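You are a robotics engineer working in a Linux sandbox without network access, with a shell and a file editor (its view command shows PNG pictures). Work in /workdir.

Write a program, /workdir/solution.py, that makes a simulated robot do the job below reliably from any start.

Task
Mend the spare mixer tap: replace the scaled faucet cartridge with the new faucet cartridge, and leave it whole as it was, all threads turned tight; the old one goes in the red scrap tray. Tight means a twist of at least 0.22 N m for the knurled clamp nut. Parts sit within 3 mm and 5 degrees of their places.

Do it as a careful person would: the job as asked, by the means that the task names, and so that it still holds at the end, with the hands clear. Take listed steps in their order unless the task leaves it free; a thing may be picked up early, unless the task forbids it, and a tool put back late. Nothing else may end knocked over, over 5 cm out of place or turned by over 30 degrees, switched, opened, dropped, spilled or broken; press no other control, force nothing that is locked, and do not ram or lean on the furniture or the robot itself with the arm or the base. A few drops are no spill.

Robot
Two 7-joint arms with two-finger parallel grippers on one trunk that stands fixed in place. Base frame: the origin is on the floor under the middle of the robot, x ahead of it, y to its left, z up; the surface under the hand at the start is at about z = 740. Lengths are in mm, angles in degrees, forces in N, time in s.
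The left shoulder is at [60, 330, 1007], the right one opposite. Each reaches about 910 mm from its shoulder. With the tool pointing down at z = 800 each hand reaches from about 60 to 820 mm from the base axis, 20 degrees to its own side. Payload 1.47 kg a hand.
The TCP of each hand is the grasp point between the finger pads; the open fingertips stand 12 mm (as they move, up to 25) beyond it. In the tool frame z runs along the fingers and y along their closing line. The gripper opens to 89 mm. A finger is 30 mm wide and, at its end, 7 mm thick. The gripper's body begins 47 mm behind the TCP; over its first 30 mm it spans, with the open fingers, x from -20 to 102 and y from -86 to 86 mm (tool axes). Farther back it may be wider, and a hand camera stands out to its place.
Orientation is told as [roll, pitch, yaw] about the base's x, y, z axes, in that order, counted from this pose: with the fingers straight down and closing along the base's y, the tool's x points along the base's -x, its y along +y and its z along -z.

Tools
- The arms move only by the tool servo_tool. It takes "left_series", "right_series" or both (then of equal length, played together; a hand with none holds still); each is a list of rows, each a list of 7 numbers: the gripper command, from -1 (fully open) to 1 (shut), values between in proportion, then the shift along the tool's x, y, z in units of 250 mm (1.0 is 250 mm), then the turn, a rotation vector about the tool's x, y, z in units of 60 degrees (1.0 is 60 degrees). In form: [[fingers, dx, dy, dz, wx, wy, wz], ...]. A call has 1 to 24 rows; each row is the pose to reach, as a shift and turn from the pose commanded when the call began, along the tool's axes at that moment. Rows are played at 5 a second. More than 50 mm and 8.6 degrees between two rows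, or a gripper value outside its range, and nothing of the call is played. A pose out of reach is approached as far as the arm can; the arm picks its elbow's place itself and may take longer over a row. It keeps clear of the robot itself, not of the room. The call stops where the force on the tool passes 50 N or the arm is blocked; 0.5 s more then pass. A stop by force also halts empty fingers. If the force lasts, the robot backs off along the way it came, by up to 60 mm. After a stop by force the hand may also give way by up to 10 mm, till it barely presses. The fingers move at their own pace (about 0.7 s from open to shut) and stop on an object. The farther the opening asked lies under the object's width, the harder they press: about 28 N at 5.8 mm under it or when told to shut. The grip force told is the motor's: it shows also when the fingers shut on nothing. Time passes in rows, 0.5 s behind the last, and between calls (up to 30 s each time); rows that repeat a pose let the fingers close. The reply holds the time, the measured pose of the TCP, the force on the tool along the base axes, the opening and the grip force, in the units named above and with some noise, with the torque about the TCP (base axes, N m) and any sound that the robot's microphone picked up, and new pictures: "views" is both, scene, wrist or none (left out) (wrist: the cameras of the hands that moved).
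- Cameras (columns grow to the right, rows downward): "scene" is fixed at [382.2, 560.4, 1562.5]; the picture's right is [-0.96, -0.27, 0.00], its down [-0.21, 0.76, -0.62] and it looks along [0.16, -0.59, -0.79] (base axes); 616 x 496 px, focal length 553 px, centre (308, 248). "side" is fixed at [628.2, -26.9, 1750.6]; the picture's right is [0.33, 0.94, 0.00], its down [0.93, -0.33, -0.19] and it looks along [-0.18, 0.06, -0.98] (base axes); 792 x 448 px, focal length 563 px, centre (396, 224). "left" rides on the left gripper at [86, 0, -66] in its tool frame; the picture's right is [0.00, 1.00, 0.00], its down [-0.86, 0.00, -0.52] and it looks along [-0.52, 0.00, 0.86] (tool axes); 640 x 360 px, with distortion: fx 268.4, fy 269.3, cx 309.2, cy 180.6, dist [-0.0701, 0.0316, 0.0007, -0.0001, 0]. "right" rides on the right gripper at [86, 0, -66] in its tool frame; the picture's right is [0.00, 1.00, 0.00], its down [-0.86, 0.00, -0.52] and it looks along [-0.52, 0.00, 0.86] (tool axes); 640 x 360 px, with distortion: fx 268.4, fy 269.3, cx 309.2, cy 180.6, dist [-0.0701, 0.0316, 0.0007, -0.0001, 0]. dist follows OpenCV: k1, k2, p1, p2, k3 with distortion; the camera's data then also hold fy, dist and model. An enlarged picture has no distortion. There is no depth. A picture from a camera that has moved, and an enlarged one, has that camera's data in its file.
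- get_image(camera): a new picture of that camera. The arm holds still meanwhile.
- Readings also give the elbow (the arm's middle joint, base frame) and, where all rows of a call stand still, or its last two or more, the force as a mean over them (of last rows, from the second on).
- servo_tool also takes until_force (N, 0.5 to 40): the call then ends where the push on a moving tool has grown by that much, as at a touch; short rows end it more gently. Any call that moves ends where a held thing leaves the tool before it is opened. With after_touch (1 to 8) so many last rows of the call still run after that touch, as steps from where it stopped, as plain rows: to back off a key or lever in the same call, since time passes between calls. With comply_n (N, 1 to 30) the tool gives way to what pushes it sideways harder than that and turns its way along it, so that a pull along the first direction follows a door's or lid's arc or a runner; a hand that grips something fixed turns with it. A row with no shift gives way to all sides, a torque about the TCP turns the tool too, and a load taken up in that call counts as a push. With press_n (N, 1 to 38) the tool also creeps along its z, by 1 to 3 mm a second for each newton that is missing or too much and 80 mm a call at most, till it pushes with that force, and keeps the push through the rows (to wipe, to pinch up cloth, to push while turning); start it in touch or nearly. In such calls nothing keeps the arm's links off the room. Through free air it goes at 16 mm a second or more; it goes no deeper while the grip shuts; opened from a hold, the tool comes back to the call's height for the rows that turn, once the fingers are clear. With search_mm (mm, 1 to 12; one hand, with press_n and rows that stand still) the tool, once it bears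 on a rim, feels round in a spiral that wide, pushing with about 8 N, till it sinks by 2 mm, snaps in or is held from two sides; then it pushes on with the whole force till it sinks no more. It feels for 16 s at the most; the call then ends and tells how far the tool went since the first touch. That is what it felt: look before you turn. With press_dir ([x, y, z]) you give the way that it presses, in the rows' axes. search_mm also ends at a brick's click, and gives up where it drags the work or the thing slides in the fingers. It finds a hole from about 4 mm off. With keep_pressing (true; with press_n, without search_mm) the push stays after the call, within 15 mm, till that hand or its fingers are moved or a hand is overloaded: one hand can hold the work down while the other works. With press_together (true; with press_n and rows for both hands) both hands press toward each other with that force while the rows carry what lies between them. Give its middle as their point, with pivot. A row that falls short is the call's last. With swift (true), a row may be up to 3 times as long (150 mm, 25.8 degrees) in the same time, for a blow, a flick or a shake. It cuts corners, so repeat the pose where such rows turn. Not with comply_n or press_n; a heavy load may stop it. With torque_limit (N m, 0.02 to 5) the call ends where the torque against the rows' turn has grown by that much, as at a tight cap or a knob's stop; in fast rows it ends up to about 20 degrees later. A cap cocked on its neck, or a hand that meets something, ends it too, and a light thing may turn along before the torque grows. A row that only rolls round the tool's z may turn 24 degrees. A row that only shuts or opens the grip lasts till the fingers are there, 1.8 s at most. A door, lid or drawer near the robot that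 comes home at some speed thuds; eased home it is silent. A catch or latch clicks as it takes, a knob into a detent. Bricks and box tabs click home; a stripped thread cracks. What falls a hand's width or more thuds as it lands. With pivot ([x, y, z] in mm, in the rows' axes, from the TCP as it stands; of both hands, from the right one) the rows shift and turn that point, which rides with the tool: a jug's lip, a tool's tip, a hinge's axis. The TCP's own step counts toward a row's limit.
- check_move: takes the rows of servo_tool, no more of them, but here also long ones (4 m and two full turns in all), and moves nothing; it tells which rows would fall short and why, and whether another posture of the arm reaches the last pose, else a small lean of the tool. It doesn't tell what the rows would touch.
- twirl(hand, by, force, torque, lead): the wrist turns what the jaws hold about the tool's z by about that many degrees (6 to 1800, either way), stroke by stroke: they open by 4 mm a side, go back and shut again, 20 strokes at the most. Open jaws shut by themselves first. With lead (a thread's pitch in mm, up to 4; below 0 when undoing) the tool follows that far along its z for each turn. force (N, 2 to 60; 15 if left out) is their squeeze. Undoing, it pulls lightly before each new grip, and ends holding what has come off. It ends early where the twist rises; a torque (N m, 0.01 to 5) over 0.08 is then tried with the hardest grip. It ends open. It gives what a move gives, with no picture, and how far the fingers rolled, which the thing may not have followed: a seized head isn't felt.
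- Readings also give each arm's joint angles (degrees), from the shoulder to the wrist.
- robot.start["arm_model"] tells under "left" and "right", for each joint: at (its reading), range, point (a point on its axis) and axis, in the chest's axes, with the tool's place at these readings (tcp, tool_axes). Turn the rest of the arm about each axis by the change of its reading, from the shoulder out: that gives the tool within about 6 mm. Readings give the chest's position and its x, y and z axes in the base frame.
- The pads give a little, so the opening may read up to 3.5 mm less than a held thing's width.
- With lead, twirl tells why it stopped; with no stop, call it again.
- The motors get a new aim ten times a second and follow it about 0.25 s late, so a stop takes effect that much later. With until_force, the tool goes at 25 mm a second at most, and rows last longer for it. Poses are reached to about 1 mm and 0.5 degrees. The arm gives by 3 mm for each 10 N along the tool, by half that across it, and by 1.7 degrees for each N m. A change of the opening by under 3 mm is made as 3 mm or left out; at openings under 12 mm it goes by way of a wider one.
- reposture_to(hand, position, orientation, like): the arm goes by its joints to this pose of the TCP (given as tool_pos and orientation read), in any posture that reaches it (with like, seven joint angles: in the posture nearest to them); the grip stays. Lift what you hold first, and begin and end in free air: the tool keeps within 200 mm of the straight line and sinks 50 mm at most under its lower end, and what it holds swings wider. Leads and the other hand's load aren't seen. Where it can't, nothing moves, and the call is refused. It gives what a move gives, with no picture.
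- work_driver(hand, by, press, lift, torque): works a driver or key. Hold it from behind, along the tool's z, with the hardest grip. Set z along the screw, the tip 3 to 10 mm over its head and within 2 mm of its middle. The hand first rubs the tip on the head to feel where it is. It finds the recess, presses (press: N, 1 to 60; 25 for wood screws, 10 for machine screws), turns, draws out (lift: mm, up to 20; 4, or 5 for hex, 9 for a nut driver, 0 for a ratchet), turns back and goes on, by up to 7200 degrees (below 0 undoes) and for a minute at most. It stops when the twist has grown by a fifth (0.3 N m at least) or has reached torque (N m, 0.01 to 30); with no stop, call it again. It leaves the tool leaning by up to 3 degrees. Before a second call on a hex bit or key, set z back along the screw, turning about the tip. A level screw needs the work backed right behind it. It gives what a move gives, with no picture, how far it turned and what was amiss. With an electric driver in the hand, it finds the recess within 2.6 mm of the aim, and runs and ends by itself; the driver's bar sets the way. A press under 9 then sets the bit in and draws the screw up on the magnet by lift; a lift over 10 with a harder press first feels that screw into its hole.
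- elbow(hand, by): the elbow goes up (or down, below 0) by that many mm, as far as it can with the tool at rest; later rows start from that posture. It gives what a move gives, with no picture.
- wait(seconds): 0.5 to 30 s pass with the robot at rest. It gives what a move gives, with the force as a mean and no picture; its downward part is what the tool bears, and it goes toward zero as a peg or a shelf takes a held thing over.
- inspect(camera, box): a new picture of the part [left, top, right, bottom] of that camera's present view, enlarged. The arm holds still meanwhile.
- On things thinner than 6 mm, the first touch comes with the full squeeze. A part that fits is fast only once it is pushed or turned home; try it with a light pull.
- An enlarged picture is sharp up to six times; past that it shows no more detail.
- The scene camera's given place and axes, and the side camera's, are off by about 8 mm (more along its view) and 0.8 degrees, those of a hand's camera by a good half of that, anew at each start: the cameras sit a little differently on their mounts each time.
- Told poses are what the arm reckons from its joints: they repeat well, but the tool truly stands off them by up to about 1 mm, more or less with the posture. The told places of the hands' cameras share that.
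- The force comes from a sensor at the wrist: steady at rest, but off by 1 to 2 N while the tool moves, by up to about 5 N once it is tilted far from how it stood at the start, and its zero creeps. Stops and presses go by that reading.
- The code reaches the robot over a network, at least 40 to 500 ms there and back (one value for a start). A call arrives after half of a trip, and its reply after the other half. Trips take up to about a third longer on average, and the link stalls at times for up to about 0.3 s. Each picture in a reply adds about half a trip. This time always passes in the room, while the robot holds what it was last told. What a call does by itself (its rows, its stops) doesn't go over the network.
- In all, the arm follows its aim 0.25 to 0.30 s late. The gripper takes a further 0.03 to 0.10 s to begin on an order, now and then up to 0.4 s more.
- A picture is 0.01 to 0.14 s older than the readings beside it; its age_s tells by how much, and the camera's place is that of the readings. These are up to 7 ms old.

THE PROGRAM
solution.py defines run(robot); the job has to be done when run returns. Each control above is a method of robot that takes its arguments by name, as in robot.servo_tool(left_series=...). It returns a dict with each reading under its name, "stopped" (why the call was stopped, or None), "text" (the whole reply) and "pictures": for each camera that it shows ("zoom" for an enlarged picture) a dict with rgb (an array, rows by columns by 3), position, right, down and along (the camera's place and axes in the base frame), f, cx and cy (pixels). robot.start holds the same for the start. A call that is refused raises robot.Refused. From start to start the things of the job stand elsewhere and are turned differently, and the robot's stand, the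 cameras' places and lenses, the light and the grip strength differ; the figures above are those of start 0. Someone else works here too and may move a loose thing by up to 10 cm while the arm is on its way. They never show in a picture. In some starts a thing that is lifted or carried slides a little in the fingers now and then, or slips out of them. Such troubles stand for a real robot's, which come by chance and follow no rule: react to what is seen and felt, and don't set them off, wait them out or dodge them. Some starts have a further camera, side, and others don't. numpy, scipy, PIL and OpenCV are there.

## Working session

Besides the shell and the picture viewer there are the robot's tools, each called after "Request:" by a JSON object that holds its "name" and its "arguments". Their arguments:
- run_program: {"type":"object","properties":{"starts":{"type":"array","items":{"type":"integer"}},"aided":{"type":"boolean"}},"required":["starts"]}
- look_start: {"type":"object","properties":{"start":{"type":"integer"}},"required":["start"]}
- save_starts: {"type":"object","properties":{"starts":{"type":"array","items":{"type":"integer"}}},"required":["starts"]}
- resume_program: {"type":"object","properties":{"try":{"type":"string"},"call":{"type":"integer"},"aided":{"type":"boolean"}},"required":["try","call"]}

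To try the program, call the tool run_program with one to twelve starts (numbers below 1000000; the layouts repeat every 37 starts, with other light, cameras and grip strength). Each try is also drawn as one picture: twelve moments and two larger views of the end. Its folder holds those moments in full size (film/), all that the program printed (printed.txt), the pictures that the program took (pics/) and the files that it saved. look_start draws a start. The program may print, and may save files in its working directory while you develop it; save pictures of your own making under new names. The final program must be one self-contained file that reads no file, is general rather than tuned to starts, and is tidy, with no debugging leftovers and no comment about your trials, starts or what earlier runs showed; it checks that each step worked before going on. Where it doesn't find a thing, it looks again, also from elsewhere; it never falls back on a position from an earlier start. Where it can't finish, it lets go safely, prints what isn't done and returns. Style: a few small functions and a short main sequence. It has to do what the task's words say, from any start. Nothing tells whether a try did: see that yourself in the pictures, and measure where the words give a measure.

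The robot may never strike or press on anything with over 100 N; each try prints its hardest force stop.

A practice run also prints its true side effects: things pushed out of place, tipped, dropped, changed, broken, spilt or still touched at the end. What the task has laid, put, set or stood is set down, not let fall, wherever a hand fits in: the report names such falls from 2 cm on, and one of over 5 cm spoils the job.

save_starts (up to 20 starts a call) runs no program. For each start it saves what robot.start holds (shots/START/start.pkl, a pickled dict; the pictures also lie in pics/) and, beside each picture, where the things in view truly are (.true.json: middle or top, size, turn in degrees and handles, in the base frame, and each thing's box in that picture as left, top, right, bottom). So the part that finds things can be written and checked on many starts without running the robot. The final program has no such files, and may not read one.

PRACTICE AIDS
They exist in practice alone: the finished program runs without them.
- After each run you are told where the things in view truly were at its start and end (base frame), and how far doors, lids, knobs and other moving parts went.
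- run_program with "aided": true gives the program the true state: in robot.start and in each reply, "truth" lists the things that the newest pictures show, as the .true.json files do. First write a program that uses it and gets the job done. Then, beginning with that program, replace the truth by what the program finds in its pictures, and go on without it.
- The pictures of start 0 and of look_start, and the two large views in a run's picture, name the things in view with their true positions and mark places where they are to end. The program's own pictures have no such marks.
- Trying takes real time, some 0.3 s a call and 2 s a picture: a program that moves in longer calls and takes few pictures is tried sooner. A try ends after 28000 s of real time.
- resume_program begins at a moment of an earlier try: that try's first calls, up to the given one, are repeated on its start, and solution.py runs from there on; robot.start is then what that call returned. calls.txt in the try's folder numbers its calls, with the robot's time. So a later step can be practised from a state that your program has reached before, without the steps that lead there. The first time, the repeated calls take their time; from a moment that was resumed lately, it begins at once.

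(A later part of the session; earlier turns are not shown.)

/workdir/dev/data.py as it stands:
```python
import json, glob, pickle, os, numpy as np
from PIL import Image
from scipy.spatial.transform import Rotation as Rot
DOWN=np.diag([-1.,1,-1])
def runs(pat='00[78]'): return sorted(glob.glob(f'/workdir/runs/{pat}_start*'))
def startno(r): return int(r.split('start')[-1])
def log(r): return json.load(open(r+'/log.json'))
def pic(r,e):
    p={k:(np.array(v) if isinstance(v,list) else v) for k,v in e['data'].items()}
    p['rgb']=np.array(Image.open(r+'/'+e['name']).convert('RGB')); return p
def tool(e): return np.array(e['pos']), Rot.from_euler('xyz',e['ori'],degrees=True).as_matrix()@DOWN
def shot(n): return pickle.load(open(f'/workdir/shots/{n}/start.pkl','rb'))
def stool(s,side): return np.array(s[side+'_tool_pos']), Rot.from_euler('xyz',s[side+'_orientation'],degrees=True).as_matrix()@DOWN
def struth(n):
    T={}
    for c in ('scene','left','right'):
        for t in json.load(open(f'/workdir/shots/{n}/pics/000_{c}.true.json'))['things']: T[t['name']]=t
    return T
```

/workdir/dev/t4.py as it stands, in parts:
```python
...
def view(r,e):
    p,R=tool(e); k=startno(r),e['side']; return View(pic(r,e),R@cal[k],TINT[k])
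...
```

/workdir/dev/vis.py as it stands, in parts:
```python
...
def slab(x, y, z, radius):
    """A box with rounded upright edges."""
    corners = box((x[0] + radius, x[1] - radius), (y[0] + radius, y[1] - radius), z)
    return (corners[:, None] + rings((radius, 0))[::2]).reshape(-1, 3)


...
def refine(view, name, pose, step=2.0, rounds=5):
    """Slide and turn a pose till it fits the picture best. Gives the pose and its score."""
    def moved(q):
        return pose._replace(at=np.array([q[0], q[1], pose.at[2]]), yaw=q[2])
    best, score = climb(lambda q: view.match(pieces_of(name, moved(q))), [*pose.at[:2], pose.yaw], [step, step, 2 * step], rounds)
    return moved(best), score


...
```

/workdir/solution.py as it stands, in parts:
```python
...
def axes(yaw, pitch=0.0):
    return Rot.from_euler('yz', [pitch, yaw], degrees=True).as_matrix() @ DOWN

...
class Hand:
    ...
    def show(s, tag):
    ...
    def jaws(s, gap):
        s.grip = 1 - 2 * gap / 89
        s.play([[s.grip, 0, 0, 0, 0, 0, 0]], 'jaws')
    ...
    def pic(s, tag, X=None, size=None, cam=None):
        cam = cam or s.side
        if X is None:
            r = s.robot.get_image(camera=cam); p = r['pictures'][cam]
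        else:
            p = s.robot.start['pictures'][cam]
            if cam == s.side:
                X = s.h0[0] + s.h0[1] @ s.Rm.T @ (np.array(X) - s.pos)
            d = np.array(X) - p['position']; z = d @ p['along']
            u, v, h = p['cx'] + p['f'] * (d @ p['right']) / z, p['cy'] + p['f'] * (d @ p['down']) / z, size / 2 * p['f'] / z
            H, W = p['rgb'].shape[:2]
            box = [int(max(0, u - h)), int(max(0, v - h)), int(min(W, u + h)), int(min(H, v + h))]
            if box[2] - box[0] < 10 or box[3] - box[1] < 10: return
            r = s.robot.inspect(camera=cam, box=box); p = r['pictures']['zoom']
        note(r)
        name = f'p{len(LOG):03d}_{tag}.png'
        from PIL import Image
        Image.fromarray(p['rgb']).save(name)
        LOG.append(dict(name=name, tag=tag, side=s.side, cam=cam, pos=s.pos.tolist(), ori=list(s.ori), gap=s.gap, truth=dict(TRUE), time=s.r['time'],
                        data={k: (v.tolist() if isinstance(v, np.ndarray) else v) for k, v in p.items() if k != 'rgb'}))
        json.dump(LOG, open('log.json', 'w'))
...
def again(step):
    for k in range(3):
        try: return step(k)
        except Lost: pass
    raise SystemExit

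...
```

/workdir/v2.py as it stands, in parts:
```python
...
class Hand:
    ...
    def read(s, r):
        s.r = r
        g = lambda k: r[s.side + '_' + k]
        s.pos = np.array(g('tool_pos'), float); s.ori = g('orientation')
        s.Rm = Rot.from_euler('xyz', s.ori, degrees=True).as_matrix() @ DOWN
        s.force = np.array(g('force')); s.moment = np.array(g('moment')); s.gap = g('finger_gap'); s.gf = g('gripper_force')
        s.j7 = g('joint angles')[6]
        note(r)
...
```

```bash
cd /workdir; grep -l "LOST old" runs/008*/printed.txt; f=$(grep -l "LOST old" runs/008*/printed.txt); grep -B6 -A6 "LOST old" $f | cut -c1-330| sed -E 's/ +/ /g; s/, / /g'; for f in $(grep -l "LOST \(lever\|nut\)" runs/008*/printed.txt); do echo $f; grep -m1 -B3 -A1 "LOST \(lever\|nut\)" $f | cut -c1-330| sed -E 's/ +/ /g; s/, / /g'; done; grep -h -o "stopped in row [0-9]* ([a-z]* hand): .*" runs/00*/printed.txt | sed -E 's/row [0-9]+ \([a-z]+ hand\)//' | cut -c1-150 | sort | uniq -c; grep -h -i -o ".\{60\}out of reach.*" runs/00*/printed.txt | cut -c1-260 | head -5
```

```text
runs/008_start14/printed.txt
[116.2] jaws r [489.3 155.7 772. ] [0.0 0.0 -0.1] F[-0.3 0. 0. ] M[ 0. -0.04 0. ] gap 69.9 gf 0.0 j7 -143.8 | nut [ 0.3 0.3 16. ] yaw 30 tilt 0
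[119.8] go r [655.9 -70.8 935.6] [0.1 0.1 -0.1] F[ 0.2 -0.2 -0.3] M[ 0.02 0.02 -0.02] gap 88.8 gf 0.1 j7 -166.8
[122.7] go r [658.3 -70. 908.5] [0.0 0.1 -0.1] F[-0.2 0.5 0.4] M[-0.08 -0.04 0. ] gap 34.8 gf 0.0 j7 -167.1
[124.2] jaws r [658.2 -69.9 908.7] [0.0 0.0 0.0] F[-0.5 0.8 0.2] M[-0.08 -0.1 0. ] gap 10.0 gf 27.3 j7 -167.1
[128.1] pop r [658.3 -69.7 949.3] [0.0 0.0 0.0] F[ 0. 0.8 -0.7] M[-0.11 -0.01 -0.01] gap 10.0 gf 27.6 j7 -166.0 | old [-0.7 -0.3 52.3] yaw -90 tilt 1
[131.1] carry r [624.1 28.6 937.1] [-0.2 -0.2 -0.1] F[0. 0.5 0.2] M[-0.08 -0.01 0. ] gap 0.0 gf 22.9 j7 -156.5 | old [-28.9 -81.4 50.5] yaw -94 tilt 58 stopped in row 4 (right hand): the held thing left the tool; the commanded pose is now the measured one
LOST old ([653.0 -53.0 887.0] -94.0 58)
[134.0] tofetch r [652.8 -53. 998.4] [-0.2 -0.1 -0.1] F[-0.3 0.5 0.1] M[-0.05 -0.05 0. ] gap 88.8 gf 0.1 j7 -162.7
[138.9] go r [ 653. -93.1 1007.1] [0.1 0.0 -90.3] F[-0.2 0.4 -0.3] M[-0.04 -0.03 0. ] gap 88.8 gf 0.0 j7 -81.0
CANNOT old ([653.0 -53.0 887.0] -94.0 58)
gave up
..........................................................................................................................................................................................................................................................................................................................................
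runs/008_start1/printed.txt
[393.7] down r [431.4 -45.4 776.8] [0.1 -19.2 1.0] F[-0.6 0. 0.9] M[ 0. -0.04 0.01] gap 68.8 gf 0.0 j7 -80.5
[395.4] jaws r [431.8 -45.6 776.8] [0.1 -19.3 1.0] F[-0.4 -0.1 0.9] M[ 0.02 -0.05 0.01] gap 34.9 gf 27.8 j7 -80.5
[398.0] carry r [ 487.4 -101. 924.7] [0.0 -6.4 -1.0] F[-0.8 -0.5 0.5] M[ 0.06 -0.12 0.01] gap 0.0 gf 21.9 j7 -105.4 | lever [ 41.7 76.6 159. ] yaw 97 tilt 166 stopped in row 6 (right hand): the held thing left the tool; the commanded pose is now the measured one
LOST lever ([465.0 -24.0 762.0] 96.0 166)
[400.1] tofetch r [497.4 -20.3 850.5] [0.1 0.1 -0.1] F[-0.6 -0.4 1. ] M[ 0.05 -0.1 0. ] gap 88.9 gf 0.1 j7 -104.2 MOVED lever ([465.0 -24.0 762.0] 96.0 166) -> ([465.0 -21.0 760.0] 96.0 177)
runs/008_start10/printed.txt
[157.5] down l [628.1 199.5 773. ] [-0.1 -0.1 -0.3] F[0. 0.1 0.1] M[-0.01 -0.01 0. ] gap 80.9 gf 0.1 j7 -157.2
[159.6] jaws l [627.8 199.4 773.5] [-0.3 0.0 -0.2] F[-0.3 -0.4 -0.1] M[ 0.02 0.04 -0.01] gap 47.1 gf 28.1 j7 -157.4
[162.3] carry l [639.6 135. 908.4] [-0.2 0.0 0.1] F[ 0. -0.2 -0.1] M[ 0.02 0.01 -0.01] gap 0.0 gf 22.8 j7 -153.6 | nut [ 9.5 61.5 152.2] yaw 88 tilt 0 stopped in row 5 (left hand): the held thing left the tool; the commanded pose is now the measured one
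LOST nut ([630.0 196.0 756.0] 88.0 0)
[164.1] tofetch l [630. 195.2 842.7] [0.0 -0.1 0.0] F[ 0.1 -0.5 -0.2] M[0.06 0.02 0. ] gap 88.9 gf 0.1 j7 -157.9
runs/008_start18/printed.txt
[370.1] down r [530.7 -46. 777.9] [-0.2 -20.3 0.1] F[-0.1 1.1 -0.3] M[-0.15 -0.04 -0.06] gap 68.4 gf 0.0 j7 -91.0
[372.1] jaws r [530.9 -46.3 777.7] [-0.1 -20.3 0.1] F[0. 0.4 0. ] M[-0.07 0. -0.02] gap 35.3 gf 28.1 j7 -90.9
[375.0] carry r [579.8 -93.9 912.2] [0.0 -8.1 0.0] F[ 0. 1.4 -0.2] M[-0.21 0. -0.04] gap 0.0 gf 22.1 j7 -115.0 | lever [ 58.3 39.9 148.5] yaw -94 tilt 19 stopped in row 5 (right hand): the held thing left the tool; the commanded pose is now the measured one
LOST lever ([543.0 -54.0 757.0] -94.0 19)
[376.8] tofetch r [574.1 -56. 848.4] [-0.1 -0.1 -0.1] F[-0.1 0.1 0.5] M[-0.01 0. -0.01] gap 88.9 gf 0.0 j7 -115.2
     10 stopped in : it sank and bears again, or is held from two sides; the commanded pose is now the measured one
     15 stopped in : the force on the tool changed by as much as was asked; the commanded pose now lies on the row's line, as far along as 
     87 stopped in : the force on the tool changed by as much as was asked; the commanded pose now lies on the row's line, as far along as t
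     29 stopped in : the force on the tool changed by as much as was asked; the commanded pose now lies on the row's line, as far along as th
     11 stopped in : the force on the tool changed by as much as was asked; the commanded pose now lies on the row's line, as far along as the tool got cmd-me
     11 stopped in : the force on the tool changed by as much as was asked; the commanded pose now lies on the row's line, as far along as the tool got"]
      1 stopped in : the force on the tool passed its limit at 50 N (the readings are from after the stop); the commanded pose is now the me
     13 stopped in : the held thing left the tool; the commanded pose is now the measured one
    488 stopped in : the torque grew by the amount asked; the commanded pose is now the measured one
] M[-0.01 -0.01 -0.01] gap 88.9 gf 0.0 j7 -169.7 right hand out of reach, approached as far as the arm can: row 13 (row 13: the arm is stretched; short by 5.0 mm and 0.0 degrees)
1] M[ 0.   -0.02 -0.01] gap 88.9 gf 0.1 j7 -137.1 left hand out of reach, approached as far as the arm can: row 19 (row 19: the arm is stretched; short by 30.0 mm and 0.0 degrees)
2] M[ 0.04 -0.08  0.  ] gap 88.9 gf 0.1 j7 -101.7 left hand out of reach, approached as far as the arm can: row 6 (row 6: the arm is stretched; short by 5.0 mm and 8.0 degrees)
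 j7 -111.7 | old [-0.8  0.3 40.8] yaw -90 tilt 0 right hand out of reach, approached as far as the arm can: row 8 (row 8: joint 1 at its end (1 is at the shoulder); short by 31.0 mm and 0.0 degrees)
 j7 -111.6 | old [-1.2  0.2 40. ] yaw -90 tilt 0 right hand out of reach, approached as far as the arm can: row 2 (row 2: joint 1 at its end (1 is at the shoulder); short by 4.0 mm and 0.0 degrees)
```

```bash
cd /workdir
cat > final.py <<'EOF'
"""Mend the spare mixer tap: strip it, scrap the old cartridge, fit the new one and build the tap up again.

Things are found by fitting their coloured outlines to the hand cameras' pictures. The last millimetres are felt.
Lengths are in mm, angles in degrees, forces in N.
"""
import itertools
from collections import namedtuple

import cv2
import numpy as np
from numpy.linalg import norm
from scipy.spatial.transform import Rotation

MAT = 748.0         # height of the work mat
CLEAR = 975.0       # at this height the hand and its load pass over the tap
REACH = 690.0       # from the shoulder, at about that height
TIGHT = 0.40        # N m for the clamp nut, well over the 0.22 asked
STROKE = 300.0      # one turn of the wrist
PITCH = 1.5         # of the nut's thread
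UP = np.array([0.0, 0.0, 1.0])


class Miss(Exception):
    """A try has failed, and another may work."""


class Stuck(Exception):
    """The job cannot go on."""


# ---------------------------------------------------------------------------------------------- geometry

def wrap(angle):
    return (angle + 180) % 360 - 180


def turn(yaw, pitch=0.0, roll=0.0):
    return Rotation.from_euler('ZYX', [yaw, pitch, roll], degrees=True).as_matrix()


class Pose(namedtuple('Pose', 'at axes')):
    """A frame. A thing's z runs up its axis and its x along the spout, the handle or the key lug.
    A hand's z runs up its fingers and its x toward its camera."""

    @property
    def yaw(self):
        return np.degrees(np.arctan2(self.axes[1, 0], self.axes[0, 0]))

    def place(self, points):
        return np.asarray(points) @ self.axes.T + self.at

    def local(self, points):
        return (np.asarray(points) - self.at) @ self.axes

    def then(self, other):
        return Pose(self.place(other.at), self.axes @ other.axes)

    def seen_from(self, other):
        return Pose(other.local(self.at), other.axes.T @ self.axes)

    def moved(self, way, yaw=0.0):
        return Pose(self.at + way, turn(yaw) @ self.axes)


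def level(xy, z, yaw):
    return Pose(np.array([xy[0], xy[1], z], float), turn(yaw))


def apart(a, b):
    return norm(np.subtract(a[:2], b[:2]))


def box(x, y, z):
    return np.array(list(itertools.product(x, y, z)), float)


def rings(*circles):
    """Points of circles round the z axis, each given as (radius, height)."""
    angles = np.radians(np.arange(0, 360, 15))
    return np.array([(r * np.cos(a), r * np.sin(a), z) for r, z in circles for a in angles])


def slab(x, y, z, radius):
    """A box with rounded upright edges."""
    corners = box((x[0] + radius, x[1] - radius), (y[0] + radius, y[1] - radius), z)
    return (corners[:, None] + rings((radius, 0))[::2]).reshape(-1, 3)


def bar(*sections):
    """A bar along x through sections, each given as (x, half width, bottom, top)."""
    return np.vstack([box([x], (-w, w), (low, high)) for x, w, low, high in sections])


def cartridge(body, top):
    return [(body, rings((17.5, 0), (17.5, 36))), (top, rings((11.5, 36), (11.5, 50))), (top, box((-5, 5), (-5, 5), (50, 72)))]


def fingertip(gap):
    """How far the fingertips stand beyond the TCP."""
    return np.interp(gap, [0, 22, 35, 47, 55, 70, 89], [24.5, 25.2, 24.8, 23.3, 22.1, 18.7, 12])


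def fingers(gap):
    """Points of both fingers in the hand's frame."""
    tip, across = -fingertip(gap), np.linspace(-16, 16, 4)
    layers = ((tip, 8), (tip + 12, 12), (tip + 25, 16), (25, 32), (50, 50))
    finger = np.vstack([box(across, np.linspace(gap / 2, gap / 2 + thick, 3), [z]) for z, thick in layers])
    return [finger, finger * [1, -1, 1]]


GRIPPER_BODY = np.vstack([box(np.linspace(-20, 102, 9), np.linspace(-86, 86, 12), (47, 62)),
                          box(np.linspace(-40, 115, 11), np.linspace(-86, 86, 12), (77, 110, 145))])

# Each thing as convex pieces with their colours; later pieces cover earlier ones.
SHAPES = {
    'mat': [('mat', slab((-160, 160), (-390, 390), [0], 12))],
    'tap': [('wood', slab((-50, 100), (-95, 95), (0, 20), 10)), ('metal', slab((-27, 27), (-77, 77), (20, 26), 22)),
            ('any', rings((29, 26), (29, 140), (19, 168))), ('any', box((0, 122), (-18, 18), (60, 115))),
            ('any', box((0, 88), (-14, 14), (155, 173)))],
    'tray': [('red', slab((-53, 53), (-53, 53), (4, 25), 12))],
    'lever': [('wall', rings((17.5, 0), (17.5, 19))), ('metal', bar((12, 11.5, 12, 22), (55, 10, 19, 26))),
              ('metal', bar((55, 10, 19, 26), (85, 11.5, 25, 31))), ('metal', rings((17, 20), (12, 26)))],
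    'dome': [('wall', rings((27, 0), (27, 21))), ('metal', rings((26.3, 22), (24, 27), (14, 33))), ('hole', rings((13.4, 32.6)))],
    'nut': [('wall', rings((23.2, 0), (23.2, 16))), ('brass', rings((23.2, 16))), ('hole', rings((12.3, 16)))],
    'old': cartridge('khaki', 'khaki'),
    'new': cartridge('blue', 'white'),
}
LUG = box((17, 20), (-2.5, 2.5), (20, 30))

# width: between the jaws. grip: the TCP over the part's foot. seat: its foot over the mat when on the tap.
# height: its top over its foot. tips: the opening at which the fingertips feel that top.
# proud: how far it stands over its seat until it is pressed or screwed home. turns: the ways the jaws can lie.
Part = namedtuple('Part', 'width grip seat height tips proud turns')
PARTS = {
    'lever': Part(35, 26.5, 142, 26, 0, 1, (0, 180)),
    'dome': Part(54, 24.5, 104, 33, 24, 1, range(0, 360, 15)),
    'nut': Part(47, 25, 107, 16, 34, 4.5, range(0, 360, 15)),
    'old': Part(10, 77.5, 84, 72, 0, 0, range(0, 360, 90)),
    'new': Part(10, 77.5, 84, 72, 0, 0, range(0, 360, 90)),
}
# The ways a thing can lie, as (pitch, roll); the first is the right way up.
RESTS = {'mat': [(0, 0)], 'tap': [(0, 0)], 'tray': [(0, 0)], 'lever': [(20, 0), (183, 0), (0, 90), (0, -90)],
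         'dome': [(0, 0), (180, 0), (90, 0)], 'nut': [(0, 0), (180, 0), (90, 0)],
         'old': [(0, 0), (90, 0)], 'new': [(0, 0), (90, 0)]}


def points_of(name):
    return np.vstack([piece for _, piece in SHAPES[name]])


def pieces_of(name, pose):
    return [(colour, pose.place(piece)) for colour, piece in SHAPES[name]]


def middle_of(name):
    points = points_of(name)
    return (points.min(0) + points.max(0)) / 2 * (name in PARTS)


def resting(name, xy, floor, axes):
    """The pose of a thing that lies on a level floor with its middle over xy."""
    middle = axes @ middle_of(name)
    lowest = (points_of(name) @ axes[2]).min() * (name in PARTS)
    return Pose(np.array([xy[0] - middle[0], xy[1] - middle[1], floor - lowest]), axes)


# ------------------------------------------------------------------------------------------------ vision

# Each colour as a band of log(red / blue), counted from the mat's value. Shadows leave this ratio as it is.
BANDS = {'mat': (-0.15, 0.15), 'metal': (0.2, 0.68), 'wood': (0.45, 1.35), 'brass': (1.15, 9), 'blue': (-9, -0.25),
         'white': (0.12, 0.6), 'khaki': (0.25, 1.3), 'hole': (-9, 0.22), 'wall': (0.15, 1.2)}


class View:
    """A picture as maps that tell, from -1 to 1, how well each pixel has each colour."""

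    def __init__(self, picture, shift=0.0, tint=(0.0, 0.0)):
        lens = np.array([[picture['f'], 0, picture['cx']], [0, picture['fy'], picture['cy']], [0, 0, 1]])
        self.rgb = cv2.undistort(picture['rgb'], lens, np.array(picture['dist']))
        self.origin = np.array(picture['position']) + shift
        self.matrix = lens @ np.array([picture['right'], picture['down'], picture['along']])
        logs = np.log(cv2.GaussianBlur(self.rgb.astype(np.float32), (0, 0), 0.8) + 6)
        self.warmth = logs[..., 0] - logs[..., 2] - tint[0]
        self.redness = logs[..., 0] - logs[..., 1] - tint[1]
        red = np.clip((self.redness - 0.8) / 0.1, -1, 1)
        self.maps = {colour: np.clip(np.minimum(self.warmth - low, high - self.warmth) / 0.08, -1, -red)
                     for colour, (low, high) in BANDS.items()}
        self.maps.update(red=red, any=np.zeros_like(red), wall=np.clip(self.maps['wall'], 0, 0.5))
        self.seen = np.ones_like(red)

    def project(self, points):
        rays = (np.asarray(points) - self.origin) @ self.matrix.T
        return rays[..., :2] / np.maximum(rays[..., 2:], 5)

    def scale(self, point):
        """Pixels for each mm at a point."""
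        return norm(self.matrix[0, :]) / 1.5 / norm(point - self.origin)

    def mask(self, points, margin=0, corner=(0, 0), shape=None):
        mask = np.zeros(shape or self.seen.shape, np.uint8)
        outline = cv2.convexHull(np.round((self.project(points) - corner) * 16).astype(np.int32))
        cv2.fillConvexPoly(mask, outline, 1, shift=4)
        if margin:
            cv2.polylines(mask, [outline], True, 1, 2 * margin, shift=4)
        return mask > 0

    def hide(self, points):
        self.seen[self.mask(points, 2)] = 0

    def match(self, pieces, rim=3.0):
        """How well coloured pieces, and a rim of other colour round them, agree with the picture: from -1 to 1."""
        points = np.vstack([piece for _, piece in pieces])
        pixels, margin = self.project(points), max(2, round(rim * self.scale(points.mean(0))))
        low = np.maximum(pixels.min(0) - margin, 0).astype(int)
        high = np.minimum(pixels.max(0) + margin + 2, self.seen.shape[::-1]).astype(int)
        if (high - low).min() < 4:
            return -1.0
        window = np.s_[low[1]:high[1], low[0]:high[0]]
        agreement = np.full(self.seen[window].shape, np.nan, np.float32)
        for sign, grown in ((-1, margin), (1, 0)):
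            for colour, piece in pieces:
                np.copyto(agreement, sign * self.maps[colour][window], where=self.mask(piece, grown, low, agreement.shape))
        in_picture = min(1, np.prod(high - low) / np.prod(np.ptp(pixels, axis=0) + 2 * margin))
        return float(np.nansum(agreement * self.seen[window]) / max(1, np.isfinite(agreement).sum()) * in_picture)


def climb(score, steps, rounds=5):
    """Pattern search, from zero, for the highest score."""
    best = np.zeros(len(steps))
    top, ways = score(best), [sign * way for way in np.diag(steps) if way.any() for sign in (1, -1)]
    for size in 0.5 ** np.arange(rounds):
        gained = True
        while gained:
            gained = False
            for way in ways:
                value = score(best + size * way)
                if value > top:
                    best, top, gained = best + size * way, value, True
    return best, top


def is_round(name, axes):
    return name in ('nut', 'dome') and abs(axes[2, 2]) > 0.9


def refine(view, name, pose, step=2.0):
    """Slide and turn a pose till it fits the picture best. Gives the pose and its score."""
    def tried(change):
        return pose.moved([change[0], change[1], 0], change[2])
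    steps = [step, step, 0 if is_round(name, pose.axes) else min(8, 4 * step)]
    change, score = climb(lambda change: view.match(pieces_of(name, tried(change))), steps)
    return tried(change), score


def search(view, name, floor):
    """Try a thing, however it can lie, wherever the picture shows its colour. Gives the best pose and its score."""
    step = {'mat': 80, 'tap': 30, 'tray': 25}.get(name, 12)
    colour = next(colour for colour, _ in SHAPES[name] if colour != 'wall')
    shown = view.maps[colour] * view.seen > 0
    places = []
    for xy in box(np.arange(300, 850, step), np.arange(-600, 500, step), [0])[:, :2]:
        middle = np.array([*xy, floor(xy) + middle_of(name)[2]])
        (u, v), r = view.project(middle).astype(int), int(1.4 * step * view.scale(middle)) + 1
        if shown[max(v - r, 0):max(v + r, 0), max(u - r, 0):max(u + r, 0)].sum() > r * r:
            places.append(xy)
    fits = []
    for rest in RESTS[name]:
        yaws = [0] if is_round(name, turn(0, *rest)) else range(0, 360, 20)
        poses = [resting(name, xy, floor(xy), axes) for axes in [turn(yaw, *rest) for yaw in yaws] for xy in places]
        poses.sort(key=lambda pose: -view.match(pieces_of(name, pose), step / 3))
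        fits += [refine(view, name, pose, step / 3) for pose in poses[:3]]
    return max(fits, key=lambda fit: fit[1], default=(None, -1))


def mat_tint(view):
    """The colour of the mat, which is the coolest large surface on the table."""
    pixels = view.project(box(range(330, 820, 10), range(-600, 450, 10), [MAT])).astype(int)
    u, v = pixels[((pixels > 0) & (pixels < view.seen.shape[::-1])).all(1)].T
    mat = abs(view.warmth[v, u] - np.percentile(view.warmth[v, u], 20)) < 0.1
    return np.median(view.warmth[v, u][mat]), np.median(view.redness[v, u][mat])


def camera_shift(view, pose):
    """How far a hand's camera sits from its told place, from where the wide open fingertips show."""
    light = view.rgb.max(2).astype(np.float32)
    black, bright = np.percentile(light[-len(light) // 5:], 15), np.percentile(light, 60)
    view.maps['dark'] = np.clip(1 - 2.5 * (light - black) / (bright - black), -1, 1)

    def score(shift):
        sides = [[('any', box((-19, 19), (side * 41, side * 56), (2, 10))), ('dark', box((-15, 15), (side * 44.45, side * 51.45), (-12, 2)))]
                 for side in (1, -1)]
        return sum(view.match([(colour, pose.place(piece - shift)) for colour, piece in pieces], 2.5) for pieces in sides)
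    return climb(score, [4, 4, 4], 7)[0]
EOF
cat > dev/u.py <<'EOF'
import sys; sys.path.insert(0,'/workdir')
from final import *
from data import *
import time
FL=np.diag([1.,-1,-1])
def hpose(pr): return Pose(pr[0],pr[1]@FL)
H=dict(lever=31,dome=33,nut=16,old=72,new=72)
def true_pose(name,t):
    c,yaw,tilt=t; c=np.array(c,float)
    if name=='tap': return level(c[:2]+35*np.array([-np.sin(np.radians(yaw)),np.cos(np.radians(yaw))]),MAT,yaw-90)
    if name=='tray': return level(c,MAT,yaw)
    if name=='lever':
        A=turn(yaw-90,tilt); return Pose(c-A@[33.7,0,15.5],A)
    A=turn(yaw+90,tilt); return Pose(c-A@[0,0,H[name]/2],A)
def overlay(v,pieces,size=320,warm=False,draw=True):
    pts=v.project(np.vstack([p for _,p in pieces])); c=(pts.min(0)+pts.max(0))/2; h=np.ptp(pts,axis=0).max()*.62; k=size/2/h
    A=np.array([[k,0,size/2-k*c[0]],[0,k,size/2-k*c[1]]])
    src=cv2.applyColorMap(np.clip((v.warmth+.6)/2.4*255,0,255).astype(np.uint8),cv2.COLORMAP_TURBO)[...,::-1] if warm else (255*(v.rgb/255.)**.6).astype(np.uint8)
    im=cv2.warpAffine(np.ascontiguousarray(src),A,(size,size),flags=cv2.INTER_LINEAR)
    for _,p in pieces*draw:
        cv2.polylines(im,[cv2.convexHull(np.round((v.project(p)*k+A[:,2])*16).astype(np.int32))],True,(255,0,255),1,cv2.LINE_AA,4)
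    return im
def sheet(tiles,cols,out='/workdir/tmp/m.png'):
    tiles=tiles+[tiles[0]*0]*(-len(tiles)%cols)
    Image.fromarray(np.vstack([np.hstack(tiles[i:i+cols]) for i in range(0,len(tiles),cols)])).save(out)
OFF={1:(-1.3,.2),10:(-1,.6),11:(-1,-1.1),12:(-.7,-.3),14:(0,.3),18:(2.1,-.2),2:(.4,-.5),4:(1.8,.2),6:(-1.8,.1),7:(1.1,1.1),8:(-.2,-.8),9:(-1,-.7)}
EOF
cd dev && cat > u1.py <<'EOF'
from u import *
cal=pickle.load(open('cal.pkl','rb')); D=[]; t=time.time()
for n in range(20):
    s=shot(n)
    for side in('left','right'):
        d=camera_shift(View(s['pictures'][side]),hpose(stool(s,side))); D.append(FL@d-cal[n,side])
D=np.array(D); print(time.time()-t,D.mean(0).round(2),D.std(0).round(2),abs(D).max(0).round(1))
v=View(s['pictures']['right']); X=np.array([500,-100,748.]); print(v.scale(X), norm(v.project(X+[0,1,0])-v.project(X)))
EOF
python3 u1.py
```

```text
2.844165563583374 [ 0.81 -0.23 -0.62] [2.65 1.33 2.37] [17.3  8.5 15.3]
0.5454123828335695 0.5395711956108437
```

```bash
cd /workdir && python3 - <<'EOF'
s=open('final.py').read()
s=s.replace("        self.origin = np.array(picture['position']) + shift\n","        self.origin, self.focal = np.array(picture['position']) + shift, picture['f']\n")
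s=s.replace("return norm(self.matrix[0, :]) / 1.5 / norm(point - self.origin)","return self.focal / norm(point - self.origin)")
open('final.py','w').write(s)
EOF
cd dev && cat > u1.py <<'EOF'
from u import *
cal=pickle.load(open('cal.pkl','rb')); D=[]; t=time.time(); tiles=[]
for n in range(20):
    s=shot(n)
    for side in('left','right'):
        v=View(s['pictures'][side]); P=hpose(stool(s,side)); d=camera_shift(v,P); D.append(FL@d-cal[n,side])
        if norm(D[-1])>2:
            print(n,side,(FL@d).round(1),cal[n,side].round(1))
            for dd in (d,FL@cal[n,side]):
              for sg in(1,-1): tiles.append(overlay(v,[('x',P.place(box((-15,15),(sg*44.45,sg*51.45),(-12,2))-dd))],240))
D=np.array(D); print(time.time()-t,np.median(D,0).round(2),D.std(0).round(2),abs(D).max(0).round(1))
sheet(tiles[:32],8)
EOF
python3 u1.py
```

```text
19 left [ 5.9 -4.   0. ] [-11.2   4.5  15.2]
2.534230947494507 [ 0.38  0.   -0.25] [2.63 1.33 2.36] [17.2  8.5 15.2]
```

View /workdir/tmp/m.png

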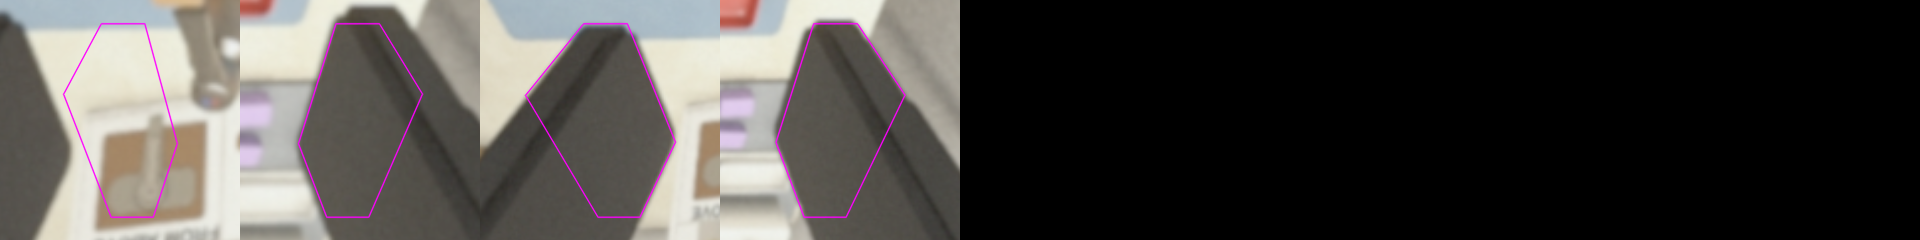

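```bash
cd /workdir && python3 - <<'EOF'
s=open('final.py').read()
s=s.replace("""    return climb(score, [4, 4, 4], 7)[0]
""","""    start = max(box(*[range(-18, 19, 6)] * 3), key=score)
    return start + climb(lambda shift: score(start + shift), [3, 3, 3], 6)[0]
""")
open('final.py','w').write(s)
EOF
cd dev && cat > u1.py <<'EOF'
from u import *
cal=pickle.load(open('cal.pkl','rb')); D=[]; t=time.time(); tiles=[]; C={}
for n in range(20):
    s=shot(n); line=''
    for side in('left','right'):
        v=View(s['pictures'][side]); P=hpose(stool(s,side)); d=camera_shift(v,P); D.append(FL@d-cal[n,side]); C[n,side]=(d,mat_tint(v))
        line+=f'{(FL@d).round(1)} {D[-1].round(1)}   '
    print(n,line)
pickle.dump(C,open('cal2.pkl','wb'))
D=np.array(D); print(time.time()-t,np.median(D,0).round(2),D.std(0).round(2),abs(D).max(0).round(1))
EOF
python3 u1.py
```

```text
0 [-1.5 -0.8  3.5] [ 0.2 -0.1 -0.5]   [1.1 3.4 4.1] [ 0.   0.  -0.1]   
1 [ 1.9 -1.4 -1.1] [ 0.5 -0.  -0.5]   [2.4 2.4 2.6] [0.3 0.1 0. ]   
2 [-3.8  0.7  0. ] [ 0.6 -0.2 -0.4]   [ 6.8  1.2 -0.8] [ 0.4  0.2 -0.1]   
3 [ 1.5  0.6 -0.8] [ 0.5 -0.1 -0.2]   [-0.5  4.9  0.1] [ 0.8  0.2 -0.3]   
4 [-3.2 -2.1  3.8] [0.2 0.1 0.4]   [ 8.7  3.  -9.1] [ 0.5  0.  -0.3]   
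5 [-3.   0.5  2.1] [ 0.2  0.2 -0.4]   [ 6.4 -2.2 -1.5] [ 0.2 -0.1 -0.5]   
6 [-4.6  3.8 -0.6] [ 0.3 -0.1 -0.1]   [-5.7 -1.9  7.5] [ 0.4  0.  -0.1]   
7 [ 4.3 -1.5 -1.4] [ 0.6  0.  -0.7]   [-1.6  6.8 11.2] [ 0.5  0.  -0.4]   
8 [-6.4  2.7  3.8] [ 0.4  0.1 -0.6]   [-2.2  4.3  6. ] [ 0.5 -0.1 -0.4]   
9 [-0.7 -0.8 -9.1] [0.3 0.  0.4]   [-8.8  0.6  9.6] [ 0.3  0.2 -0.1]   
10 [6.1 1.  1.9] [ 0.3  0.  -0.1]   [-0.4  4.4 -0.8] [ 0.1  0.2 -0.4]   
11 [3.1 1.1 0.8] [ 0.1  0.  -0.1]   [-3.4 -3.6 -3.4] [ 0.2  0.1 -0.1]   
12 [ 0.   0.8 -0.4] [ 0.5  0.  -0.1]   [-1.1  3.6  9. ] [ 0.4 -0.1  0. ]   
13 [-0.4  2.   0.8] [ 0.5 -0.  -0.5]   [2.6 0.4 3. ] [ 0.8  0.  -0.1]   
14 [ 4.9 -0.2  0.8] [ 0.4 -0.2 -0.2]   [ 1.7  1.  -3. ] [ 0.7  0.  -0.8]   
15 [ 8.6 -0.8 -1.1] [ 0.5 -0.1 -0.6]   [ 3.8 -1.3  3. ] [0.6 0.1 0.2]   
16 [ 5.4  1.1 -1.7] [0.2 0.  0.3]   [3.8 0.4 1.4] [-0.1  0.   0.2]   
17 [ 0.5 -3.1  1.3] [ 0.1  0.  -0.1]   [-2.2  2.5 16.1] [-1.1  0.  20.9]   
18 [-2.5  3.8  7.7] [ 0.2  0.  -0.3]   [-3.8 -2.7 14.6] [-0.6  0.3 15.1]   
19 [-10.9   4.6  14.6] [ 0.4  0.1 -0.6]   [-0.8 -1.  -3. ] [ 0.4 -0.   0.1]   
7.56465744972229 [ 0.38  0.   -0.12] [0.34 0.11 4.03] [ 1.1  0.3 20.9]
```

```bash
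cd /workdir/dev && cat > u2.py <<'EOF'
from u import *
cal=pickle.load(open('cal.pkl','rb')); C=pickle.load(open('cal2.pkl','rb')); tiles=[]
for n,side in((17,'right'),(18,'right'),(19,'left')):
    s=shot(n); v=View(s['pictures'][side]); P=hpose(stool(s,side)); im=(255*(v.rgb/255.)**.6).astype(np.uint8)
    for dd,col in ((C[n,side][0],(255,0,255)),(FL@cal[n,side],(0,255,0))):
        for sg in(1,-1): cv2.polylines(im,[cv2.convexHull(np.round(v.project(P.place(box((-15,15),(sg*44.45,sg*51.45),(-12,2))-dd))).astype(np.int32))],True,col)
    tiles.append(im)
sheet(tiles,3)
EOF
python3 u2.py
```

```text
(no output)
```

View /workdir/tmp/m.png

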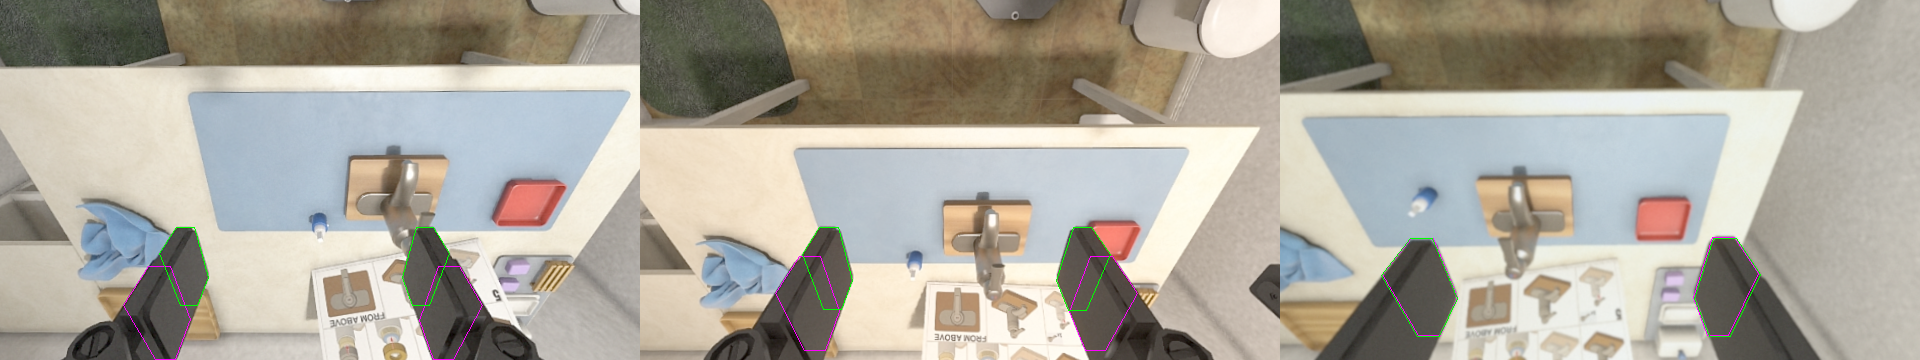

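```bash
cd /workdir && python3 - <<'EOF'
s=open('final.py').read()
a=s.index("def climb("); b=s.index("def is_round")
s=s[:a]+'''def climb(score, steps, start=(0, 0, 0)):
    """Pattern search for the highest score. Gives the place and the score."""
    best, top = np.array(start, float), score(start)
    ways = [sign * way for way in np.diag(steps) if way.any() for sign in (1, -1)]
    for size in 0.5 ** np.arange(5):
        gained = True
        while gained:
            gained = False
            for way in ways:
                value = score(best + size * way)
                if value > top:
                    best, top, gained = best + size * way, value, True
    return best, top


def best_of(fits):
    return max(fits, key=lambda fit: fit[1], default=(None, -1))


'''+s[b:]
s=s.replace("    return max(fits, key=lambda fit: fit[1], default=(None, -1))\n\n\ndef mat_tint","    return best_of(fits)\n\n\ndef mat_tint")
a=s.index("    def score(shift):")
s=s[:a]+'''    tips = [[('any', box((-19, 19), (side * 41, side * 56), (2, 10))), ('dark', box((-15, 15), (side * 44.45, side * 51.45), (-12, 2)))]
            for side in (1, -1)]

    def score(shift):
        return sum(view.match([(colour, pose.place(piece - shift)) for colour, piece in tip], 2.5) for tip in tips)
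    starts = sorted(box(*[range(-15, 16, 5)] * 3), key=score)[-8:]
    return best_of(climb(score, [2, 2, 2], start) for start in starts)[0]
'''
s=s.replace("(bright - black), -1, 1)\n\n    tips","(bright - black), -1, 1)\n    tips")
open('final.py','w').write(s)
EOF
cd dev; python3 u1.py | tail -5
cat > u3.py <<'EOF'
from u import *
C=pickle.load(open('cal2.pkl','rb'))
def mkview(pic,P,key,gap):
    v=View(pic,P.axes@C[key][0],C[key][1])
    for f in fingers(gap): v.hide(P.place(f))
    return v
if __name__=='__main__':
  rows={k:[] for k in('mat','tap','tray','new')}; tiles=[]
  for n in range(20):
    s=shot(n); T=struth(n); d=np.array(T['faucet dome']['centre'][:2]); c=T['new faucet cartridge']
    tr={'mat':level(d-[60,0],MAT,0),'tap':level(d,MAT,180),'tray':level(d+[10,290],MAT,0),'new':level(c['centre'],MAT,c['yaw']+90)}
    for side in('left','right'):
        P=hpose(stool(s,side)); v=mkview(s['pictures'][side],P,(n,side),88.9); line=f'{n} {side[0]} '
        for name in rows:
            t=time.time()
            if name=='new':
                v.seen*=v.mask(mat.place(points_of('mat')))
            p,sc=search(v,name,lambda xy:MAT)
            if name=='mat': mat=p
            if p is None: line+=f'{name} none; '; continue
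            e=p.at-tr[name].at; per={'mat':180,'tap':360}.get(name,90); dy=(p.yaw-tr[name].yaw+per/2)%per-per/2
            line+=f'{name} {e[0]:5.1f},{e[1]:5.1f} {dy:4.0f} {"" if p.axes[2,2]>.9 else "LYING"} s{sc:.2f} {time.time()-t:.0f}s; '
        print(line)
EOF
python3 u3.py
```

```text
16 [ 6.   1.1 -2.2] [ 0.8  0.  -0.2]   [4.2 0.4 1. ] [ 0.4  0.  -0.2]   
17 [ 0.6 -3.1  1.2] [ 0.2  0.  -0.1]   [-1.   2.6 -4.5] [0.1 0.1 0.2]   
18 [-2.4  3.6  7.8] [ 0.4 -0.1 -0.2]   [-3.  -3.  -1.2] [ 0.2  0.  -0.8]   
19 [-10.9   4.5  15. ] [ 0.4  0.  -0.2]   [-0.8 -1.  -3.2] [ 0.4  0.  -0.1]   
14.360723972320557 [ 0.38  0.   -0.25] [0.21 0.11 0.28] [0.9 0.2 0.8]
0 l mat  -1.3, -5.0    0  s0.56 0s; tap   2.0, -5.0    0  s0.42 1s; tray  -0.8, -2.8    0  s0.80 0s; new  -1.2, -1.8  -39  s0.73 0s; 
0 r mat  -1.3,  6.7    0  s0.59 0s; tap   0.8,  3.1    0  s0.46 2s; tray  -0.3,  5.5   -2  s0.82 0s; new  -2.0,  3.2   -7  s0.54 0s; 
1 l mat   0.3, -3.3    0  s0.52 0s; tap   2.0, -2.5    0  s0.38 1s; tray  -1.9, -0.2    0  s0.81 0s; new   0.2,  2.0   30  s0.65 0s; 
1 r mat   2.0, -3.3    0  s0.59 0s; tap   4.5, -5.6    1  s0.45 2s; tray   0.8, -5.4   -2  s0.80 0s; new   6.0, -4.5   -6  s0.56 0s; 
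2 l mat   0.3,  6.7   -0  s0.56 0s; tap   2.6, -2.5    0  s0.41 2s; tray   2.3, -0.7    2  s0.83 0s; new  -2.8,  0.5    1  s0.69 0s; 
2 r mat  -1.3,  1.7    0  s0.58 0s; tap   3.2,  0.0    1  s0.43 2s; tray  -2.4, -2.3    2  s0.78 0s; new   1.0, -1.5  -11  s0.65 0s; 
3 l mat   2.0, -3.3    0  s0.56 0s; tap   5.8, -4.4   -0  s0.41 2s; tray   3.4, -0.2    2  s0.80 0s; new   3.5, -4.2  -12  s0.58 0s; 
3 r mat  -1.3, -8.3    0  s0.57 0s; tap   1.4, -1.2    1  s0.52 2s; tray  -3.4, -2.3    0  s0.54 0s; new   1.0, -3.8    0  s0.63 0s; 
4 l mat  -1.3,  0.0    0  s0.55 0s; tap   2.0, -2.5   -0  s0.39 1s; tray   0.2, -0.2    0  s0.81 0s; new  -1.0,  2.5  -12  s0.70 0s; 
4 r mat   3.7,  3.3   -0  s0.60 0s; tap   9.5,  2.5    0  s0.42 2s; tray  10.6,  6.0    0  s0.85 0s; new   5.8,  1.8   -2  s0.60 0s; 
5 l mat  -4.7,  3.3    0  s0.54 0s; tap  -3.0,  1.9    0  s0.41 2s; tray  -7.6, -0.7    0  s0.79 0s; new  -6.0,  5.2  -20  s0.57 0s; 
5 r mat   2.0,  0.0   -0  s0.57 0s; tap   7.0,  1.2    0  s0.49 2s; tray   6.5,  4.5    0  s0.85 0s; new   5.5,  1.0    5  s0.61 0s; 
6 l mat  -1.3, -1.7   -0  s0.50 0s; tap   0.8, -3.1   -1  s0.37 2s; tray   0.8, -1.2    1  s0.86 0s; new -10.0,  1.6  -24 LYING s0.20 0s; 
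6 r mat  -4.7, -8.3    0  s0.53 0s; tap  -3.0,  0.6    0  s0.40 3s; tray  -5.5, -2.8    2  s0.72 0s; new  -4.2,  0.8   42  s0.34 0s; 
7 l mat   0.3, -1.7    0  s0.56 0s; tap   3.2, -3.8    0  s0.40 2s; tray  -0.3, -0.7    0  s0.76 0s; new   1.0, -4.8  -45  s0.64 0s; 
7 r mat   0.3, -3.3    0  s0.60 1s; tap   5.1, -1.2    0  s0.46 2s; tray   2.8,  0.3    0  s0.83 0s; new   1.0, -2.8  -14  s0.62 0s; 
8 l mat  -1.3,  1.7    0  s0.56 0s; tap   3.9, -2.5    0  s0.41 2s; tray   0.8, -0.7    0  s0.83 0s; new   0.8, -1.5   38  s0.64 0s; 
8 r mat  -3.0,  1.7   -0  s0.57 0s; tap   1.4, -1.9    0  s0.41 3s; tray   0.8, -3.9   -2  s0.81 0s; new  -4.0, -2.2  -41  s0.65 0s; 
9 l mat   5.3, -3.3    0  s0.52 0s; tap   9.5, -4.4    0  s0.38 1s; tray   7.0, -1.2    0  s0.82 0s; new   7.0, -2.2   34  s0.63 0s; 
9 r mat  -1.3, -5.0    0  s0.58 1s; tap   2.0, -0.6    0  s0.47 2s; tray  -0.8, -0.2    2  s0.81 0s; new   2.2, -0.8   28  s0.54 0s; 
10 l mat   3.7,  1.7    0  s0.57 0s; tap   7.0, -0.6    0  s0.46 2s; tray   2.3, -0.2    3  s0.81 0s; new   2.0, -2.0   13  s0.56 0s; 
10 r mat   0.3, -6.7    0  s0.57 0s; tap   5.1,  0.0    0  s0.41 2s; tray  -1.3, -3.9    2  s0.79 0s; new   2.0, -2.0  -13  s0.64 0s; 
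11 l mat   3.7,  1.7    0  s0.46 0s; tap -236.8,240.0    0  s0.29 2s; tray   3.4,  4.5    0  s0.86 0s; new   3.2,  8.0   33  s0.61 0s; 
11 r mat   2.0,-10.0   -0  s0.57 1s; tap   5.8, -4.4    0  s0.47 3s; tray   6.0, -4.4    0  s0.82 0s; new   3.0, -5.0   21  s0.67 0s; 
12 l mat   3.7,  0.0    0  s0.54 0s; tap   7.0,  0.0    0  s0.39 1s; tray   3.9,  1.9   -0  s0.82 0s; new  -5.0,  8.8  -24  s0.35 0s; 
12 r mat   3.7,  0.0    0  s0.62 1s; tap   7.6,  0.0    1  s0.47 2s; tray   8.0,  3.4    1  s0.83 0s; new   7.0, -3.0   20  s0.53 0s; 
13 l mat  -1.3, -5.0    0  s0.55 0s; tap   2.6, -5.0    0  s0.38 2s; tray  -1.3, -3.3    0  s0.83 0s; new none; 
13 r mat   3.7, -5.0   -0  s0.57 0s; tap  10.1, -5.0    0  s0.49 2s; tray  13.2, -1.2    1  s0.44 0s; new   7.0, -3.8  -10  s0.62 0s; 
14 l mat  -3.0, 13.3    0  s0.54 0s; tap  -1.8, -0.6    0  s0.39 2s; tray  -1.3,  0.3    1  s0.81 0s; new  -4.5,  1.8   22  s0.60 0s; 
14 r mat  -1.3, -6.7    0  s0.53 0s; tap  -0.5, -3.1    0  s0.45 2s; tray  -1.3, -2.8    0  s0.71 0s; new  -2.5, -1.2    5  s0.65 0s; 
15 l mat  -3.0, -5.0   -0  s0.49 0s; tap  -1.1, -5.0   -1  s0.36 1s; tray  -0.3, -3.3   -0  s0.83 0s; new  -5.8, -3.2   -3  s0.66 0s; 
15 r mat  -1.3,  0.0    0  s0.50 0s; tap   0.1, -1.2    1  s0.35 2s; tray  -0.8, -5.4   -2  s0.77 0s; new  -1.5, -4.5   45  s0.50 0s; 
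16 l mat   2.0, -1.7    0  s0.52 0s; tap   5.1, -1.9    0  s0.38 1s; tray  -0.3,  0.8    0  s0.75 0s; new   4.0,  1.0   32  s0.55 0s; 
16 r mat   3.7,  0.0   -0  s0.60 1s; tap   9.5,  0.0    0  s0.43 2s; tray   9.1, -0.7   -0  s0.86 0s; new   5.0, -3.0  -43  s0.50 0s; 
17 l mat  -1.3,  5.0    0  s0.59 0s; tap   2.6,  1.2    0  s0.47 1s; tray  -0.3,  1.4    2  s0.82 0s; new  -3.0, -0.5  -34  s0.36 0s; 
17 r mat  -3.0,  5.0    0  s0.59 0s; tap   2.0,  5.6    0  s0.43 2s; tray  -0.8,  7.1    0  s0.84 0s; new  -0.5,  0.5   -2  s0.45 0s; 
18 l mat   2.0,  1.7    0  s0.52 0s; tap   5.1,  1.2    0  s0.37 2s; tray   0.8,  4.0    0  s0.83 0s; new none; 
18 r mat   0.3,  5.0    0  s0.59 0s; tap   5.1,  3.1    0  s0.49 2s; tray   2.8,  4.0    0  s0.26 0s; new   4.0,  3.0  -33  s0.36 0s; 
19 l mat  -1.3, -5.0    0  s0.57 0s; tap   0.8, -1.9   -0  s0.45 2s; tray  -3.4, -2.8    3  s0.74 0s; new  -2.0, -2.0  -10  s0.60 0s; 
19 r mat  -4.7, -5.0    0  s0.55 0s; tap  -0.5,  0.0    0  s0.43 2s; tray  -5.5, -1.2   -3  s0.76 0s; new  -4.5,  1.5  -41  s0.59 0s; 
```

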